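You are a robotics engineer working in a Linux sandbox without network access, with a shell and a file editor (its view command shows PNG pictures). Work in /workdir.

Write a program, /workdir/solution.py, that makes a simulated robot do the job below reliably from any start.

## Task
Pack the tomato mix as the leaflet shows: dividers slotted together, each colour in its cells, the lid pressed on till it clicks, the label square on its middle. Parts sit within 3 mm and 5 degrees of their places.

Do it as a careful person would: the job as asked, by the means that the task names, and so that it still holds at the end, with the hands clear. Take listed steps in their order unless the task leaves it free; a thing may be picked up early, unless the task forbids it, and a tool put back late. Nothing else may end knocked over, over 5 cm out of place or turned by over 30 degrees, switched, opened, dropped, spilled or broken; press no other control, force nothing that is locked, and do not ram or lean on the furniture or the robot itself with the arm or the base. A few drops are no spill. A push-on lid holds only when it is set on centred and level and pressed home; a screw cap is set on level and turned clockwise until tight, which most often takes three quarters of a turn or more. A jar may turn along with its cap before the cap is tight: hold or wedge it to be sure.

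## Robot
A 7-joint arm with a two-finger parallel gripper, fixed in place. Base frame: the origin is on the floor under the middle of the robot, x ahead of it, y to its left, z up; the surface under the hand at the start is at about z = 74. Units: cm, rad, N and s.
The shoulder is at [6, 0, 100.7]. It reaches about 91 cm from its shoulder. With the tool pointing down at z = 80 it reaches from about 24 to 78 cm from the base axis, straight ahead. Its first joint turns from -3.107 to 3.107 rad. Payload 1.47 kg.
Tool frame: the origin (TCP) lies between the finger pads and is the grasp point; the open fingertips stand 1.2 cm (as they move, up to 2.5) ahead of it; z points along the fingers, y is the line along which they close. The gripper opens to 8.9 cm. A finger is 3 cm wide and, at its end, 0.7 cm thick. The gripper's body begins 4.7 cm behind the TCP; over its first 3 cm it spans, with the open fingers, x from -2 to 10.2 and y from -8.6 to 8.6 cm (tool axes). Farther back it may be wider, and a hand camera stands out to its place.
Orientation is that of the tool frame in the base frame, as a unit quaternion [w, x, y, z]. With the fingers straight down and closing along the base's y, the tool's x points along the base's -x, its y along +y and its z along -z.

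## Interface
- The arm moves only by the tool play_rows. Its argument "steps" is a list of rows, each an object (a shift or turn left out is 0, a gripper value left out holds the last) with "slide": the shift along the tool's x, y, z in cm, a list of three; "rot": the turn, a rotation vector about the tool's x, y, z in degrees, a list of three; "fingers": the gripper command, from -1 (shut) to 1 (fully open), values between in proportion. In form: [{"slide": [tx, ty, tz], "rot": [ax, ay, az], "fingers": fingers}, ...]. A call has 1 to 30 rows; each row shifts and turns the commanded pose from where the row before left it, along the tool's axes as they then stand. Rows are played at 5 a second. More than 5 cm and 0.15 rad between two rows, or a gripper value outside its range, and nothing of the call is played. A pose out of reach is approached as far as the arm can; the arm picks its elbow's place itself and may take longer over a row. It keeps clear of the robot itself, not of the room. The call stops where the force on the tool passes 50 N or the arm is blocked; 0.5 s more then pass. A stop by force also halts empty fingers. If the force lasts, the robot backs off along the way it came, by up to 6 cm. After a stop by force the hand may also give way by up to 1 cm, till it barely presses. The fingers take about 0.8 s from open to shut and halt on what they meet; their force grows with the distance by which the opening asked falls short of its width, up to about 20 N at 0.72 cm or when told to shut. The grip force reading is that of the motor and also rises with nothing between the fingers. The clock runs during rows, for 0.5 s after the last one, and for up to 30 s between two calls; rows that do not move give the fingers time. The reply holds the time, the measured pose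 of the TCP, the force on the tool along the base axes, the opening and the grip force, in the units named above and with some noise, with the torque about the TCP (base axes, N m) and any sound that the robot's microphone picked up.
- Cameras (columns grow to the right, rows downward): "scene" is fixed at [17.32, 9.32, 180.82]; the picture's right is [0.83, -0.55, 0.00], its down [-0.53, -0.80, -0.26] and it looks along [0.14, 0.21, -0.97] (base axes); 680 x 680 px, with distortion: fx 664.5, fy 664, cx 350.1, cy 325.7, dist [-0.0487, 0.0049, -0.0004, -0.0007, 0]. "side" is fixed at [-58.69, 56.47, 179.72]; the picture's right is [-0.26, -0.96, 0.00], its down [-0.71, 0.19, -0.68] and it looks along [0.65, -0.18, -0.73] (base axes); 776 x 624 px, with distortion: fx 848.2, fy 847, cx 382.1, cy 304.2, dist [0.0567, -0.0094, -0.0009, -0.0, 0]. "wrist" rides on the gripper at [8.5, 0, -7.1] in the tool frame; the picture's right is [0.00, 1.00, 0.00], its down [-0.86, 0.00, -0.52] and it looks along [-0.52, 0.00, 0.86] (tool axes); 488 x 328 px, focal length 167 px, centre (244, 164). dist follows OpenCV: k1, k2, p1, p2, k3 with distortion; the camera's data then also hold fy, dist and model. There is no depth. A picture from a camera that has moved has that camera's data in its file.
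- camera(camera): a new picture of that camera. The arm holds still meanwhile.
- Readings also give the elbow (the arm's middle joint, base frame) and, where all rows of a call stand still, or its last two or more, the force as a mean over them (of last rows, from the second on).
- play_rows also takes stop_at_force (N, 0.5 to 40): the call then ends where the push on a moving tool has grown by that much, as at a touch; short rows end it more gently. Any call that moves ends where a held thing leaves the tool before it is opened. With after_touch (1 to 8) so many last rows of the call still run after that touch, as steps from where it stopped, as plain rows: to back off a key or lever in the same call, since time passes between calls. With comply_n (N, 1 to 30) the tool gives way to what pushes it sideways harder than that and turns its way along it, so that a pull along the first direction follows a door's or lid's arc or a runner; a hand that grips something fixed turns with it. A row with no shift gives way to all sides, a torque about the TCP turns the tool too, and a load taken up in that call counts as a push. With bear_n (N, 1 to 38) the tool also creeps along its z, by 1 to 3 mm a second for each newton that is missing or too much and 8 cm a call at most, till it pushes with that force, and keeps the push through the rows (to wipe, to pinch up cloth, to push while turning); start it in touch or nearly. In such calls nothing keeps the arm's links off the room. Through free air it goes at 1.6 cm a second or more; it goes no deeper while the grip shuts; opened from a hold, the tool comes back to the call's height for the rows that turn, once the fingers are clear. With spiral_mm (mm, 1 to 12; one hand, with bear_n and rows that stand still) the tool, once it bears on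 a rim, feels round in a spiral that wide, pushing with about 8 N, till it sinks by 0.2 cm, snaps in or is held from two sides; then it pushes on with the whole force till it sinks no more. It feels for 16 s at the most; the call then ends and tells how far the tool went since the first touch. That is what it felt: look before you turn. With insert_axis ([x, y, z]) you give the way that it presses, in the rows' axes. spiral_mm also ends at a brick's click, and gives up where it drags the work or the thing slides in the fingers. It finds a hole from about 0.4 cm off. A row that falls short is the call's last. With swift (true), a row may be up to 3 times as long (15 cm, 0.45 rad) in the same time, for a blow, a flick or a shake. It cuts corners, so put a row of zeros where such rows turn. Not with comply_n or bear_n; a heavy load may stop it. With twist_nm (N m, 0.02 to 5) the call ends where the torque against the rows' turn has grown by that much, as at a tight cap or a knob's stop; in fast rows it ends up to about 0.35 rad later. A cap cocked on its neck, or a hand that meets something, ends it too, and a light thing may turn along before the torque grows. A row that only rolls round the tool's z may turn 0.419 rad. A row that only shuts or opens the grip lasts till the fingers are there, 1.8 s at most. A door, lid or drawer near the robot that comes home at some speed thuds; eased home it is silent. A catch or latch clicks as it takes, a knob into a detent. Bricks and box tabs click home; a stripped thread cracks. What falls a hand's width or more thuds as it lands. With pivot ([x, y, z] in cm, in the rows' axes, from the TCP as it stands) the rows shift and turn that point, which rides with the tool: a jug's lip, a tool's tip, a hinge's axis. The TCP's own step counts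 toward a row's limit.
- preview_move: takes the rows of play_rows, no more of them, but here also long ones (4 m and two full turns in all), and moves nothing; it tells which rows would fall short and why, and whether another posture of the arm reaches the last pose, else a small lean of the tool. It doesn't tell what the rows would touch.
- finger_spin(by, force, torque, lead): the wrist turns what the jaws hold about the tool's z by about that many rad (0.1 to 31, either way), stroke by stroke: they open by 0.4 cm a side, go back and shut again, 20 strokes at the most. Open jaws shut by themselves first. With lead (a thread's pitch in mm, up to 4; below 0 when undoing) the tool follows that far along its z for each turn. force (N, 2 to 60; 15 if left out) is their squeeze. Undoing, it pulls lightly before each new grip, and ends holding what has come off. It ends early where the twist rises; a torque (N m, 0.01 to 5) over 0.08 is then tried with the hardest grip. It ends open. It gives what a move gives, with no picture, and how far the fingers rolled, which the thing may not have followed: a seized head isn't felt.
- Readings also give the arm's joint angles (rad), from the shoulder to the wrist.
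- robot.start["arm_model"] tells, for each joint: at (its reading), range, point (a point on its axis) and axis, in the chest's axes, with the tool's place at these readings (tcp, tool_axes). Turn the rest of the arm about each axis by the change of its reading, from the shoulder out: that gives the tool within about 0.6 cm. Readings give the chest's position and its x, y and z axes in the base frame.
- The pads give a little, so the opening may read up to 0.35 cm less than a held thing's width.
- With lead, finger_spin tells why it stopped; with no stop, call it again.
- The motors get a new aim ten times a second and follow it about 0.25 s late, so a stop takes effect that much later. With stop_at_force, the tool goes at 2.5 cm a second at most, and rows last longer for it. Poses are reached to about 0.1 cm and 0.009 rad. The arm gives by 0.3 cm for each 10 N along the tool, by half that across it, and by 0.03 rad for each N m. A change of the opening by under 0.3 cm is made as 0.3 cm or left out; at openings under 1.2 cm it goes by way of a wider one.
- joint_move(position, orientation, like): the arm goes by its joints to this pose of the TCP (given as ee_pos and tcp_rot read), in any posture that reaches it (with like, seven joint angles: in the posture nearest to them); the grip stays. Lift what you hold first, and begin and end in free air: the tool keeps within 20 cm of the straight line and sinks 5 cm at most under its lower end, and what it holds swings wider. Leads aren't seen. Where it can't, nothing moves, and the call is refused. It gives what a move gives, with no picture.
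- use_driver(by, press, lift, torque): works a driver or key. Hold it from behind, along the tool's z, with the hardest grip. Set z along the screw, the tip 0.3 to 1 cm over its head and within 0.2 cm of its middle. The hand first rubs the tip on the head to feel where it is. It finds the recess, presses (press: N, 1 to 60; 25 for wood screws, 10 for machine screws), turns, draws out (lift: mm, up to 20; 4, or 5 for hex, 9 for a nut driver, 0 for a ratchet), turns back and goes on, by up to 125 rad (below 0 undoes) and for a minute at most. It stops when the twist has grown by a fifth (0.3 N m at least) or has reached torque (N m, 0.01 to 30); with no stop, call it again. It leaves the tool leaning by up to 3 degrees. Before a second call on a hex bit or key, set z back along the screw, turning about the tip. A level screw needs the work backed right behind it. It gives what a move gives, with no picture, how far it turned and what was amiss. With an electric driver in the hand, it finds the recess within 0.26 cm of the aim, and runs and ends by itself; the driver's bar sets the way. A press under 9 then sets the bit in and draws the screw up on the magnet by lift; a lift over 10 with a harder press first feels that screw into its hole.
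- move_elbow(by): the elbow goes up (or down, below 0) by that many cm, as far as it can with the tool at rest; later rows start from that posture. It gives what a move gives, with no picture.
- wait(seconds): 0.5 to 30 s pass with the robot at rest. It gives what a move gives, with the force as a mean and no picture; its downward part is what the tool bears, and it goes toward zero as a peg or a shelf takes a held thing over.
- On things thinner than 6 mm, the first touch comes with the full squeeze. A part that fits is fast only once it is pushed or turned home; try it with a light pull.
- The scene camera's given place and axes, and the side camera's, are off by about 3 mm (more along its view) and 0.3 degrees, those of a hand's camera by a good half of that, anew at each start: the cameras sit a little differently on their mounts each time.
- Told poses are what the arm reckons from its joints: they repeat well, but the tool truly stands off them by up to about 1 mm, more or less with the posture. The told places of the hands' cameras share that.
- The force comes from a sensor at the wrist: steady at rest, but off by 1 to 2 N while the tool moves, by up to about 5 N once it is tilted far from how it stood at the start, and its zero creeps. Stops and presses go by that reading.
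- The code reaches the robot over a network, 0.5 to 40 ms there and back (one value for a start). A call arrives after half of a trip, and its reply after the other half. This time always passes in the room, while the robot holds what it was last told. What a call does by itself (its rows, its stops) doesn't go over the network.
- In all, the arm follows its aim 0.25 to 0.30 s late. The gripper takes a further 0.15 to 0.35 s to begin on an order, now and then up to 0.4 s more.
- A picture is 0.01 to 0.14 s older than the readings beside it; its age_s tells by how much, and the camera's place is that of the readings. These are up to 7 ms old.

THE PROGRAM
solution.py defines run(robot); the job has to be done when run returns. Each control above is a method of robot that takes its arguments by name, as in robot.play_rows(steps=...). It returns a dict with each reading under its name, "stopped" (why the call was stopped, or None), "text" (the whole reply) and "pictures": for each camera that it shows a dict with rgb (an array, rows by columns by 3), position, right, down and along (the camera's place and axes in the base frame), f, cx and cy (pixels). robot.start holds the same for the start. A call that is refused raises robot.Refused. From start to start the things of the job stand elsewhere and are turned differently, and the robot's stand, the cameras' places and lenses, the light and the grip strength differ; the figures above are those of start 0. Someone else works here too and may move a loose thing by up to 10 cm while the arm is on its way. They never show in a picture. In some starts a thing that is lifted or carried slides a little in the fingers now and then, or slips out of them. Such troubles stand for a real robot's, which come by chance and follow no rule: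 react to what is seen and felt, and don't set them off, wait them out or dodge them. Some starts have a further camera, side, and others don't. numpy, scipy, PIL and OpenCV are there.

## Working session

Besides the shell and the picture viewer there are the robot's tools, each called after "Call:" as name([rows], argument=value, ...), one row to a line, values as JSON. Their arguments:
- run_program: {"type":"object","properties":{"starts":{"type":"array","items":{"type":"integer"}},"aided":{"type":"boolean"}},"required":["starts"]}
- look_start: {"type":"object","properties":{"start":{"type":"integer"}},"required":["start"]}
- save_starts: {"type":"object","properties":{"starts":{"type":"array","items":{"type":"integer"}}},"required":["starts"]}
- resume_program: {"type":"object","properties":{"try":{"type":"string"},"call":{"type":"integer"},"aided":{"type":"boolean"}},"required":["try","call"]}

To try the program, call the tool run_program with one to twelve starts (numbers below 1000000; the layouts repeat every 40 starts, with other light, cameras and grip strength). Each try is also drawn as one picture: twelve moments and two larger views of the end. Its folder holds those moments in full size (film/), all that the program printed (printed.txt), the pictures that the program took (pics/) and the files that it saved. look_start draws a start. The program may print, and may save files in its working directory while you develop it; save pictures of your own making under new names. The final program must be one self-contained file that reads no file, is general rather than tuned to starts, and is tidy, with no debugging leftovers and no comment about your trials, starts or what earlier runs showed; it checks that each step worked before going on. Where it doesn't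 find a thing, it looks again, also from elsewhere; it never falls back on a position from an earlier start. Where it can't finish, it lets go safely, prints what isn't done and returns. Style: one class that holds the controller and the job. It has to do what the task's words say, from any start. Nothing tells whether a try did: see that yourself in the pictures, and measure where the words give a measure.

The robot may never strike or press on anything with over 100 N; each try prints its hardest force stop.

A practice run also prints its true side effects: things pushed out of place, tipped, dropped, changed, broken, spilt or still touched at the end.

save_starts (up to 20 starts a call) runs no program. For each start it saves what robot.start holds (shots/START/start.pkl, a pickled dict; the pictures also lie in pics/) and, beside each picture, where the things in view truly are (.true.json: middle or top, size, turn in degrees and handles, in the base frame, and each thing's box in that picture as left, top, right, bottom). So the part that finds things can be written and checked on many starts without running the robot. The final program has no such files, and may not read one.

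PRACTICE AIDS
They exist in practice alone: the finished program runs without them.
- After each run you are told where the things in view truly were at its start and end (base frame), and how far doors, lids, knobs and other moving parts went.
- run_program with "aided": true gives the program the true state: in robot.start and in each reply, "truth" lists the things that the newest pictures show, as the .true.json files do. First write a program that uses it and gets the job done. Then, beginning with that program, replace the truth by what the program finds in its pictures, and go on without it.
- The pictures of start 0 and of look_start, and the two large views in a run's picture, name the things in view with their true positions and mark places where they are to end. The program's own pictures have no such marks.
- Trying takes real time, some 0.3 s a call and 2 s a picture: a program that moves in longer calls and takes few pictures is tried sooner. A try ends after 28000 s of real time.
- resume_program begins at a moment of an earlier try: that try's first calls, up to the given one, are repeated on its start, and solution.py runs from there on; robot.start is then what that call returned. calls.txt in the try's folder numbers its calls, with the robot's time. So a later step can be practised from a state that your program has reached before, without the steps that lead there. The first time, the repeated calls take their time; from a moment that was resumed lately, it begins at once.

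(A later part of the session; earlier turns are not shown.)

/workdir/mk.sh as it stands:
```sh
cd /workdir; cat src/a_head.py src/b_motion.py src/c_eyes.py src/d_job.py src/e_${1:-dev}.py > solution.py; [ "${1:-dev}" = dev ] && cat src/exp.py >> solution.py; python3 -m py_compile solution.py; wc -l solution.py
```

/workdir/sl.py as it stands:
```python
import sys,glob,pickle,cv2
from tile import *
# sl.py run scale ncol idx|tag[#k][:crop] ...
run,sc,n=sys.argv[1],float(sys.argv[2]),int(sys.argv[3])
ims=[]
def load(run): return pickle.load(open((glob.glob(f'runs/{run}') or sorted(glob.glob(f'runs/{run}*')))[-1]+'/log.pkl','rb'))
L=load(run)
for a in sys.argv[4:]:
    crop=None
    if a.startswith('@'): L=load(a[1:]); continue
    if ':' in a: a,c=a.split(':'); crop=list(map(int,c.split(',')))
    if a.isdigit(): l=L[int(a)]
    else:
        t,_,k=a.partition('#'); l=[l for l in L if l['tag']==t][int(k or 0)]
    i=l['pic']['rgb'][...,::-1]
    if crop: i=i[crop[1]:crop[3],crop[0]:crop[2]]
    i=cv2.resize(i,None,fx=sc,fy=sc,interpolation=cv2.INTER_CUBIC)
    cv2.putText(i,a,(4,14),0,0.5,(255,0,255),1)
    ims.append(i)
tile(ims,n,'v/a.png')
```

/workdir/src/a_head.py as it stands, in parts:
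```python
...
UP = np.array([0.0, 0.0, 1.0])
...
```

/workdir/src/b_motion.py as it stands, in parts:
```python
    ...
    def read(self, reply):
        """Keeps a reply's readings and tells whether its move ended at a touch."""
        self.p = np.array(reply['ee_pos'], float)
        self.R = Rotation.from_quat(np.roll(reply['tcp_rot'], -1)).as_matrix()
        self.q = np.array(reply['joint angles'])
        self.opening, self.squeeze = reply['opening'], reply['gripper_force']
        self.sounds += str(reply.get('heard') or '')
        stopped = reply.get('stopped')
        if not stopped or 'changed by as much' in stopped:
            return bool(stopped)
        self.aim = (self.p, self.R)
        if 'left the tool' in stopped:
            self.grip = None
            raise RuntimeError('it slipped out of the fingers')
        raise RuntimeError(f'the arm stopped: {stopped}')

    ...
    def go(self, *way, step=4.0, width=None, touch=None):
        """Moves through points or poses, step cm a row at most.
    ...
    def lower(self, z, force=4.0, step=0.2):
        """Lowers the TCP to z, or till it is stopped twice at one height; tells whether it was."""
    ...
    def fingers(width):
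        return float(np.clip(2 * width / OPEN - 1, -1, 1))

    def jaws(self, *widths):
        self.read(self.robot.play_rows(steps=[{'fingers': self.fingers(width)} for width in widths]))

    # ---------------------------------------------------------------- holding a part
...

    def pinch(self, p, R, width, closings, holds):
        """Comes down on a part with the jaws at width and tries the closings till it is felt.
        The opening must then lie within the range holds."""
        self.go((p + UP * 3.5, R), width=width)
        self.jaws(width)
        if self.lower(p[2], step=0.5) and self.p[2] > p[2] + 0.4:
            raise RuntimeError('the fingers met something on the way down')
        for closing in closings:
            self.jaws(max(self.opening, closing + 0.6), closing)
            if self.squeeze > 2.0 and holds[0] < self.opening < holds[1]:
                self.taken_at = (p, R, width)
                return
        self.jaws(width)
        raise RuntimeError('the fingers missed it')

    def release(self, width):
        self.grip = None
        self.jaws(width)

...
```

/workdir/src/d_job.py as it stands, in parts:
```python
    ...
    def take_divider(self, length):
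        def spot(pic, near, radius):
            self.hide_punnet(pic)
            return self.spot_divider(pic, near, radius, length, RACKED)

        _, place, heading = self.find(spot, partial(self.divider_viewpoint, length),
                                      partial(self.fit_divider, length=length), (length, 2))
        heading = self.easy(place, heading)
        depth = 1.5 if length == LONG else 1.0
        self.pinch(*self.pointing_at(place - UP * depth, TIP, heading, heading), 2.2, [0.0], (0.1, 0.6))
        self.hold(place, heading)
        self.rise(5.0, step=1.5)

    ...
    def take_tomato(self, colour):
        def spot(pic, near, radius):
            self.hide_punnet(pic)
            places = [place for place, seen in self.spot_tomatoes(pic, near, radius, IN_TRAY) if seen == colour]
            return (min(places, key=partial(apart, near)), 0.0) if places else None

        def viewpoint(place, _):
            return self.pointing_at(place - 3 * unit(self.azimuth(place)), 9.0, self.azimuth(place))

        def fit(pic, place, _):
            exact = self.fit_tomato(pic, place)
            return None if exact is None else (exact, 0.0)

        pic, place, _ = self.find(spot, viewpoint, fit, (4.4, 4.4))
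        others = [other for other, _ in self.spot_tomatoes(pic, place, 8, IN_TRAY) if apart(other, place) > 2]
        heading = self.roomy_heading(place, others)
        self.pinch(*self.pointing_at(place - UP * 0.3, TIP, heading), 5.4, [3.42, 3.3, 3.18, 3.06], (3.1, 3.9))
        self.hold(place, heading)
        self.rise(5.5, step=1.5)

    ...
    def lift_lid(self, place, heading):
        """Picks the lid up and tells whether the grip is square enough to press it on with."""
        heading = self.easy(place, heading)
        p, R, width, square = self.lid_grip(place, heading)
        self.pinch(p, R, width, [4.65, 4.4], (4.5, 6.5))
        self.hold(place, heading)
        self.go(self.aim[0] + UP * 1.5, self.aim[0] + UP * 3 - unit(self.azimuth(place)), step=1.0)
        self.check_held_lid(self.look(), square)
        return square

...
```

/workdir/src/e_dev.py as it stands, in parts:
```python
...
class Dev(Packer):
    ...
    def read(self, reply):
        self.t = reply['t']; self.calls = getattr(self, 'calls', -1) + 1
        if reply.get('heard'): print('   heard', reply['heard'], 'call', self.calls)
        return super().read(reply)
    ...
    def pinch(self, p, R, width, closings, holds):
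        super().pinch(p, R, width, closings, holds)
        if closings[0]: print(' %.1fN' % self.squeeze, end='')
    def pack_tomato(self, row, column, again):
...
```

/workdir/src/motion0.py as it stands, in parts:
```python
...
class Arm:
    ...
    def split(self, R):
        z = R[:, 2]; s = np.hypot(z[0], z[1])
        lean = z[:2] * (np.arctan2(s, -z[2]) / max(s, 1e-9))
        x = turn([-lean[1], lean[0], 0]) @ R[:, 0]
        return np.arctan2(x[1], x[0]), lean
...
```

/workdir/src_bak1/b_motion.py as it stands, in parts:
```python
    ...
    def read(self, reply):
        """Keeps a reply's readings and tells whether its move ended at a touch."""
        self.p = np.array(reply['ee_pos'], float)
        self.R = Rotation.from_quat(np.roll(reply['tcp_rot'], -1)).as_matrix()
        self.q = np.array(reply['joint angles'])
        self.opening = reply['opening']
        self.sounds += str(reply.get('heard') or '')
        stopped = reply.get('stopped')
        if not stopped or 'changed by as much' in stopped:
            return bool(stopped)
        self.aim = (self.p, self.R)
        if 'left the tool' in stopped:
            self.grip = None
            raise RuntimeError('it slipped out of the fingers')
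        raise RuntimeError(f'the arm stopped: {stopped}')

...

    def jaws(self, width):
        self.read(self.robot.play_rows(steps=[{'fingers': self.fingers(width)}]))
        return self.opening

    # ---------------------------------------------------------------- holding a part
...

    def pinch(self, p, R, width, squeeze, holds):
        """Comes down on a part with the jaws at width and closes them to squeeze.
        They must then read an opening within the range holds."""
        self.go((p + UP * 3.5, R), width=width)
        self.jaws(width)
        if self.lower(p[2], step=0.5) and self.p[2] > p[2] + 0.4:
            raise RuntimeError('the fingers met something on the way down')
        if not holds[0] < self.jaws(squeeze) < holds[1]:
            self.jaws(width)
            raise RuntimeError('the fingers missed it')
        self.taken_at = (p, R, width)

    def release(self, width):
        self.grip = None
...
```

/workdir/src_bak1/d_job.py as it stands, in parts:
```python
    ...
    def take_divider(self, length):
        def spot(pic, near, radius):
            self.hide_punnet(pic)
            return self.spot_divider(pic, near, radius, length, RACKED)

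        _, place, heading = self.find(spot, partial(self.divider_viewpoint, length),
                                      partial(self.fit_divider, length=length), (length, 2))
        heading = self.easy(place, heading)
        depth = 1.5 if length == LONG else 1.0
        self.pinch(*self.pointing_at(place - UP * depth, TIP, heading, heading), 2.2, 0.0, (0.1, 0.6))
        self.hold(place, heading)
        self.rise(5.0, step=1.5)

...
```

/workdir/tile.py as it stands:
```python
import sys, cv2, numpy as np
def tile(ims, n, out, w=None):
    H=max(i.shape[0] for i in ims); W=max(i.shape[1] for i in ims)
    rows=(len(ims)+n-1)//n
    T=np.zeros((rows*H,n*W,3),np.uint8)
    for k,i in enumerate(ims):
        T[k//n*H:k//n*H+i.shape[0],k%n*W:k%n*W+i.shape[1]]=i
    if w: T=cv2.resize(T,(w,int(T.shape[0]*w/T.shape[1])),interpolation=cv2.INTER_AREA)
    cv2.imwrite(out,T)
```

Call:
resume_program(try="025_start7", call=161, aided=true)

```text
start 7: the program ran to its end; ended at 449 s after 106 calls; force stops 0; side effects: none; picture: runs/035_start7/film.png
truly, at the start (base frame, cm): long divider middle [57.8, -25.3, 76.1], turned -96.0 degrees; short divider middle [45.9, -24.1, 76.1], turned -96.0 degrees; short divider middle [49.8, -24.5, 76.1], turned -96.0 degrees; short divider middle [53.8, -24.9, 76.1], turned -96.0 degrees; cocktail tomato middle [51.0, 26.4, 76.0], turned -179.0 degrees; cocktail tomato middle [64.5, 33.4, 76.0], turned -132.0 degrees; cocktail tomato middle [44.1, 33.1, 76.0], turned -85.0 degrees; cocktail tomato middle [57.8, 26.5, 76.0], turned -38.0 degrees; cocktail tomato middle [64.6, 26.6, 76.0], turned 9.0 degrees; cocktail tomato middle [50.9, 33.2, 76.0], turned 56.0 degrees; cocktail tomato middle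 [57.7, 33.3, 76.0], turned 103.0 degrees; cocktail tomato middle [44.2, 26.3, 76.0], turned 150.0 degrees; tomato label middle [47.0, 52.0, 81.0], turned -118.0 degrees; domed lid middle [80.5, -17.4, 75.0], turned 91.0 degrees; cell punnet middle [55.5, 7.5, 76.6], turned -90.0 degrees; divider rack middle [51.8, -24.7, 74.7], turned -96.0 degrees
truly, at the end (base frame, cm): long divider middle [55.7, 7.5, 76.5], turned 90.0 degrees; short divider middle [55.6, 2.7, 76.5], turned 0.0 degrees; short divider middle [55.6, 12.4, 76.5], turned 0.0 degrees; short divider middle [55.6, 7.5, 76.5], turned 0.0 degrees; cocktail tomato middle [51.0, 26.4, 76.0], turned -179.0 degrees; cocktail tomato middle [64.6, 33.3, 76.0], turned -132.0 degrees; cocktail tomato middle [44.2, 33.1, 76.0], turned -85.0 degrees; cocktail tomato middle [57.8, 26.4, 76.0], turned -38.0 degrees; cocktail tomato middle [64.7, 26.6, 76.0], turned 9.0 degrees; cocktail tomato middle [50.9, 33.1, 76.0], turned 56.0 degrees; cocktail tomato middle [57.7, 33.2, 76.0], turned 103.0 degrees; cocktail tomato middle [44.2, 26.3, 76.0], turned 150.0 degrees; tomato label middle [47.0, 52.0, 81.0], turned -118.0 degrees; domed lid middle [80.5, -17.4, 75.0], turned 91.0 degrees; pulp tray middle [54.3, 29.8, 74.7], turned -89.0 degrees; cell punnet middle [55.6, 7.5, 76.6], turned -90.0 degrees
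4s 5.2N | 3.03>3.24 5.6N 1.4s 5.5N | 3.03>3.24 5.1N 1.1s 5.8N | 
orange narrow: 3.03>3.24 6.0N 1.3s 5.0N | 3.03>3.24 5.3N 1.3s 5.3N | 3.03>3.24 6.0N 1.1s 5.2N | 3.03>3.24 5.6N 1.3s 5.8N | 
green wide: 2.80>3.31 13.5N 1.9s 13.1N | 2.80>3.31 12.9N 1.8s 13.1N | 
orange wide: 3.03>3.36 7.8N 1.4s 7.6N | 3.03>3.36 8.3N 1.4s 7.8N | 
red wide: 2.92>3.36 9.6N 1.1s 10.3N | 2.92>3.36 11.2N 1.3s 10.7N | 
yellow wide: 2.68>3.24 13.3N 1.3s 13.6N | 2.68>3.24 13.4N 1.8s 13.6N | 
full 15.0
t 447.9 calls 194 []
```

```bash
cd /workdir; grep -v '^ *$' runs/035*/printed.txt | cut -c1-400
```

```text
red narrow: 2.92>3.19 7.8N 1.1s 7.7N | 3.03>3.24 5.9N 1.1s 6.5N | 3.03>3.24 6.0N 1.3s 5.7N | 3.03>3.24 5.5N 1.4s 5.8N | 
yellow narrow: 2.68>3.12 12.9N 2.0s 12.3N | 3.03>3.24 4.5N 1.4s 4.1N | 3.03>3.19 4.7N 1.3s 5.4N | 3.03>3.19 5.4N 1.1s 5.3N | 
green narrow: 2.80>3.19 9.8N 1.1s 10.2N | 3.03>3.24 5.4N 1.4s 5.2N | 3.03>3.24 5.6N 1.4s 5.5N | 3.03>3.24 5.1N 1.1s 5.8N | 
orange narrow: 3.03>3.24 6.0N 1.3s 5.0N | 3.03>3.24 5.3N 1.3s 5.3N | 3.03>3.24 6.0N 1.1s 5.2N | 3.03>3.24 5.6N 1.3s 5.8N | 
green wide: 2.80>3.31 13.5N 1.9s 13.1N | 2.80>3.31 12.9N 1.8s 13.1N | 
orange wide: 3.03>3.36 7.8N 1.4s 7.6N | 3.03>3.36 8.3N 1.4s 7.8N | 
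red wide: 2.92>3.36 9.6N 1.1s 10.3N | 2.92>3.36 11.2N 1.3s 10.7N | 
yellow wide: 2.68>3.24 13.3N 1.3s 13.6N | 2.68>3.24 13.4N 1.8s 13.6N | 
full 15.0
t 447.9 calls 194 []
```

```bash
cd /workdir; python3 - <<'E'
def sub(f,a,b,n=1):
    s=open(f).read(); assert s.count(a)==n,(f,a,s.count(a)); open(f,'w').write(s.replace(a,b))
A,B,D='src/a_head.py','src/b_motion.py','src/d_job.py'
s=open(B).read(); a=s.index("    def pinch("); b=s.index("    def release(")
s=s[:a]+'''    def pinch(self, p, R, width, squeeze, holds):
        """Comes down on a part with the jaws at width and closes them to squeeze.
        They must then read an opening within the range holds."""
        self.go((p + UP * 3.5, R), width=width)
        self.jaws(width)
        if self.lower(p[2], step=0.5) and self.p[2] > p[2] + 0.4:
            raise RuntimeError('the fingers met something on the way down')
        if not holds[0] < self.jaws(squeeze) < holds[1]:
            self.jaws(width)
            raise RuntimeError('the fingers missed it')
        self.taken_at = (p, R, width)

'''+s[b:]
open(B,'w').write(s)
sub(B,"""    def jaws(self, *widths):
        self.read(self.robot.play_rows(steps=[{'fingers': self.fingers(width)} for width in widths]))
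""","""    def jaws(self, width):
        self.read(self.robot.play_rows(steps=[{'fingers': self.fingers(width)}]))
        return self.opening
""")
sub(B,"        self.opening, self.squeeze = reply['opening'], reply['gripper_force']\n","        self.opening = reply['opening']\n")
sub(D,"2.2, [0.0], (0.1, 0.6))","2.2, 0.0, (0.1, 0.6))")
sub(D,"5.4, [3.42, 3.3, 3.18, 3.06], (3.1, 3.9))","5.4, 3.03, (3.1, 3.9))")
sub(D,"self.pinch(p, R, width, [4.65, 4.4], (4.5, 6.5))","squeeze = 4.45 if width < 7 else 4.7\n        self.pinch(p, R, width, squeeze, (squeeze + 0.07, 6.5))")
V='src/e_dev.py'
sub(V,"""        super().pinch(p, R, width, closings, holds)
        if closings[0]: print(' %.1fN' % self.squeeze, end='')""","""        super().pinch(p, R, width, closings, holds)
        if closings: print(' %.0fN' % self.squeeze + (' o%.2f' % self.opening) * (closings > 4), end='')""")
sub(V,"self.t = reply['t'];","self.t = reply['t']; self.squeeze = reply['gripper_force'];")
import pickle
L=pickle.load(open('runs/031_start18/log.pkl','rb'))
print([(i,l['tag'],l['call']) for i,l in enumerate(L)][5:14])
for t in L[7]['truth']:
    if 'long' in t['name'] or 'punnet' in t['name']: print(t)
E
sed -n 22,30p runs/031_start18/calls.txt; python3 sl.py 031_start18 2 2 7:180,180,520,480 8:100,50,440,328
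```

```text
[(5, 'find_punnet', 19), (6, 'close_in', 22), (7, 'divider_is_in', 33), (8, 'wide_views', 37), (9, 'close_in', 41), (10, 'close_in', 44), (11, 'close_in', 47), (12, 'close_in', 50), (13, 'close_in', 53)]
{'name': 'long divider', 'centre': [55.5, 27.5, 79.5], 'size': [19.0, 0.2, 3.0], 'yaw': -47.0, 'tilt': 16, 'foot_top_z': [75.4, 83.5]}
{'name': 'cell punnet', 'centre': [48.1, 37.5, 76.6], 'size': [19.8, 10.0, 4.0], 'yaw': -45.0, 'tilt': 0, 'foot_top_z': [74.6, 78.6]}
22 33.0 s camera
23 34.7 s play_rows
24 35.5 s play_rows
25 37.6 s play_rows
26 39.2 s play_rows
27 40.6 s play_rows
28 42.7 s play_rows
29 43.5 s play_rows
30 45.3 s play_rows
```

View /workdir/v/a.png

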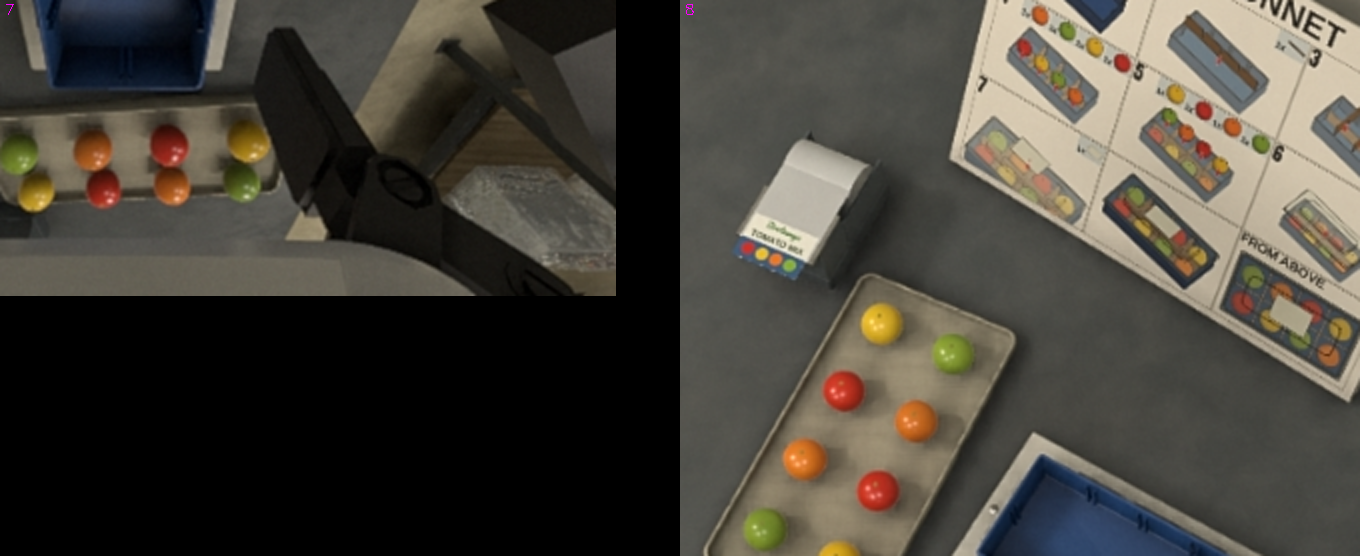

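```bash
cd /workdir; python3 sl.py 031_start18 1.5 2 7 8:260,250,680,580
```

```text
(no output)
```

View /workdir/v/a.png

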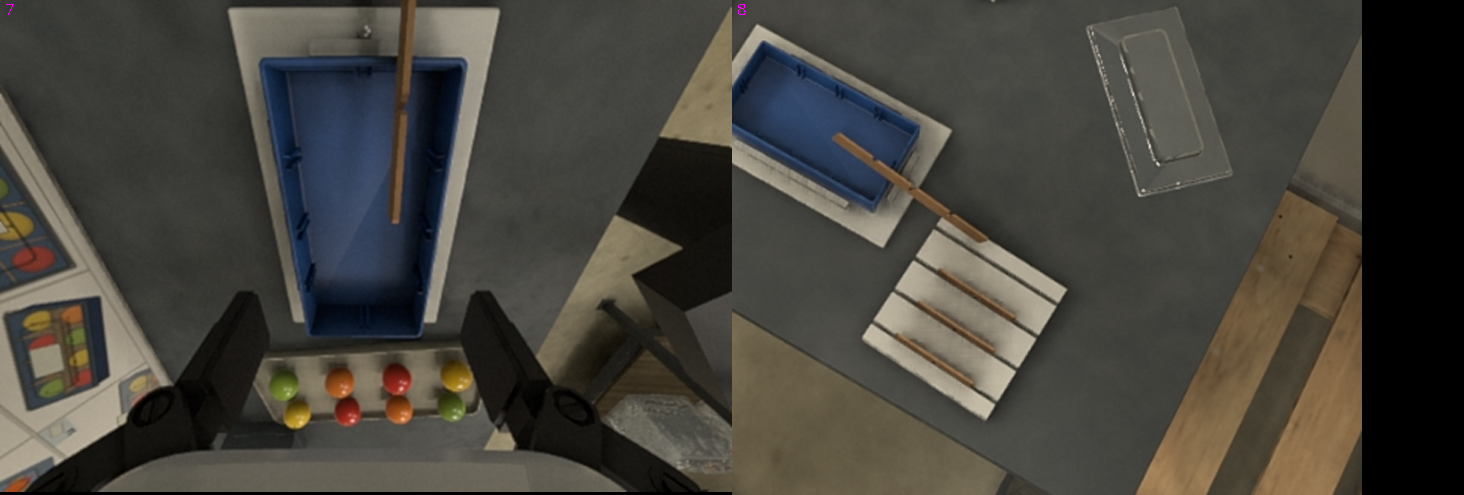

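```bash
cd /workdir; sh mk.sh; cat > out.sh <<'E'
for d in $(ls -d /workdir/runs/${1:-$(ls /workdir/runs | tail -1 | cut -c1-3)}*); do echo "## $(basename $d)"; grep -v '^ *$' $d/printed.txt | python3 -c "
import sys,re
s=sys.stdin.read()
s=re.sub(r' z76.6 y[-0-9]* t[0-9]*| z76.5 y0 t0| tilt 0|   heard snap call \d+','',s)
def small(m): return '' if max(abs(float(x)) for x in m.group(1).split())<0.21 else m.group(0)
s=re.sub(r' +held corr [-.\d]+ err \[([-. \d]+)\]',small,s)
s=re.sub(r'(?:  =>)? \(([-.\d]+ [-.\d]+)\)',small,s)
s=re.sub(r' T(77\.9\d|78\.0\d|78\.9\d|79\.0\d)','.',s); s=re.sub(r' ([4-9]|1[01])N','+',s)
s=re.sub(r'(?<=[.+])\n',' ',s); s=re.sub(r' +',' ',s); s=re.sub(r'\nt ([\d.]+) calls (\d+).*',r' t\1',s); s=re.sub(r'Not done: ([^,]*),.*',r'NOT DONE \1',s)
print(s.replace('The tomato mix is packed.','OK').strip()[:1500])"; done
E
```

```text
1273 solution.py
```

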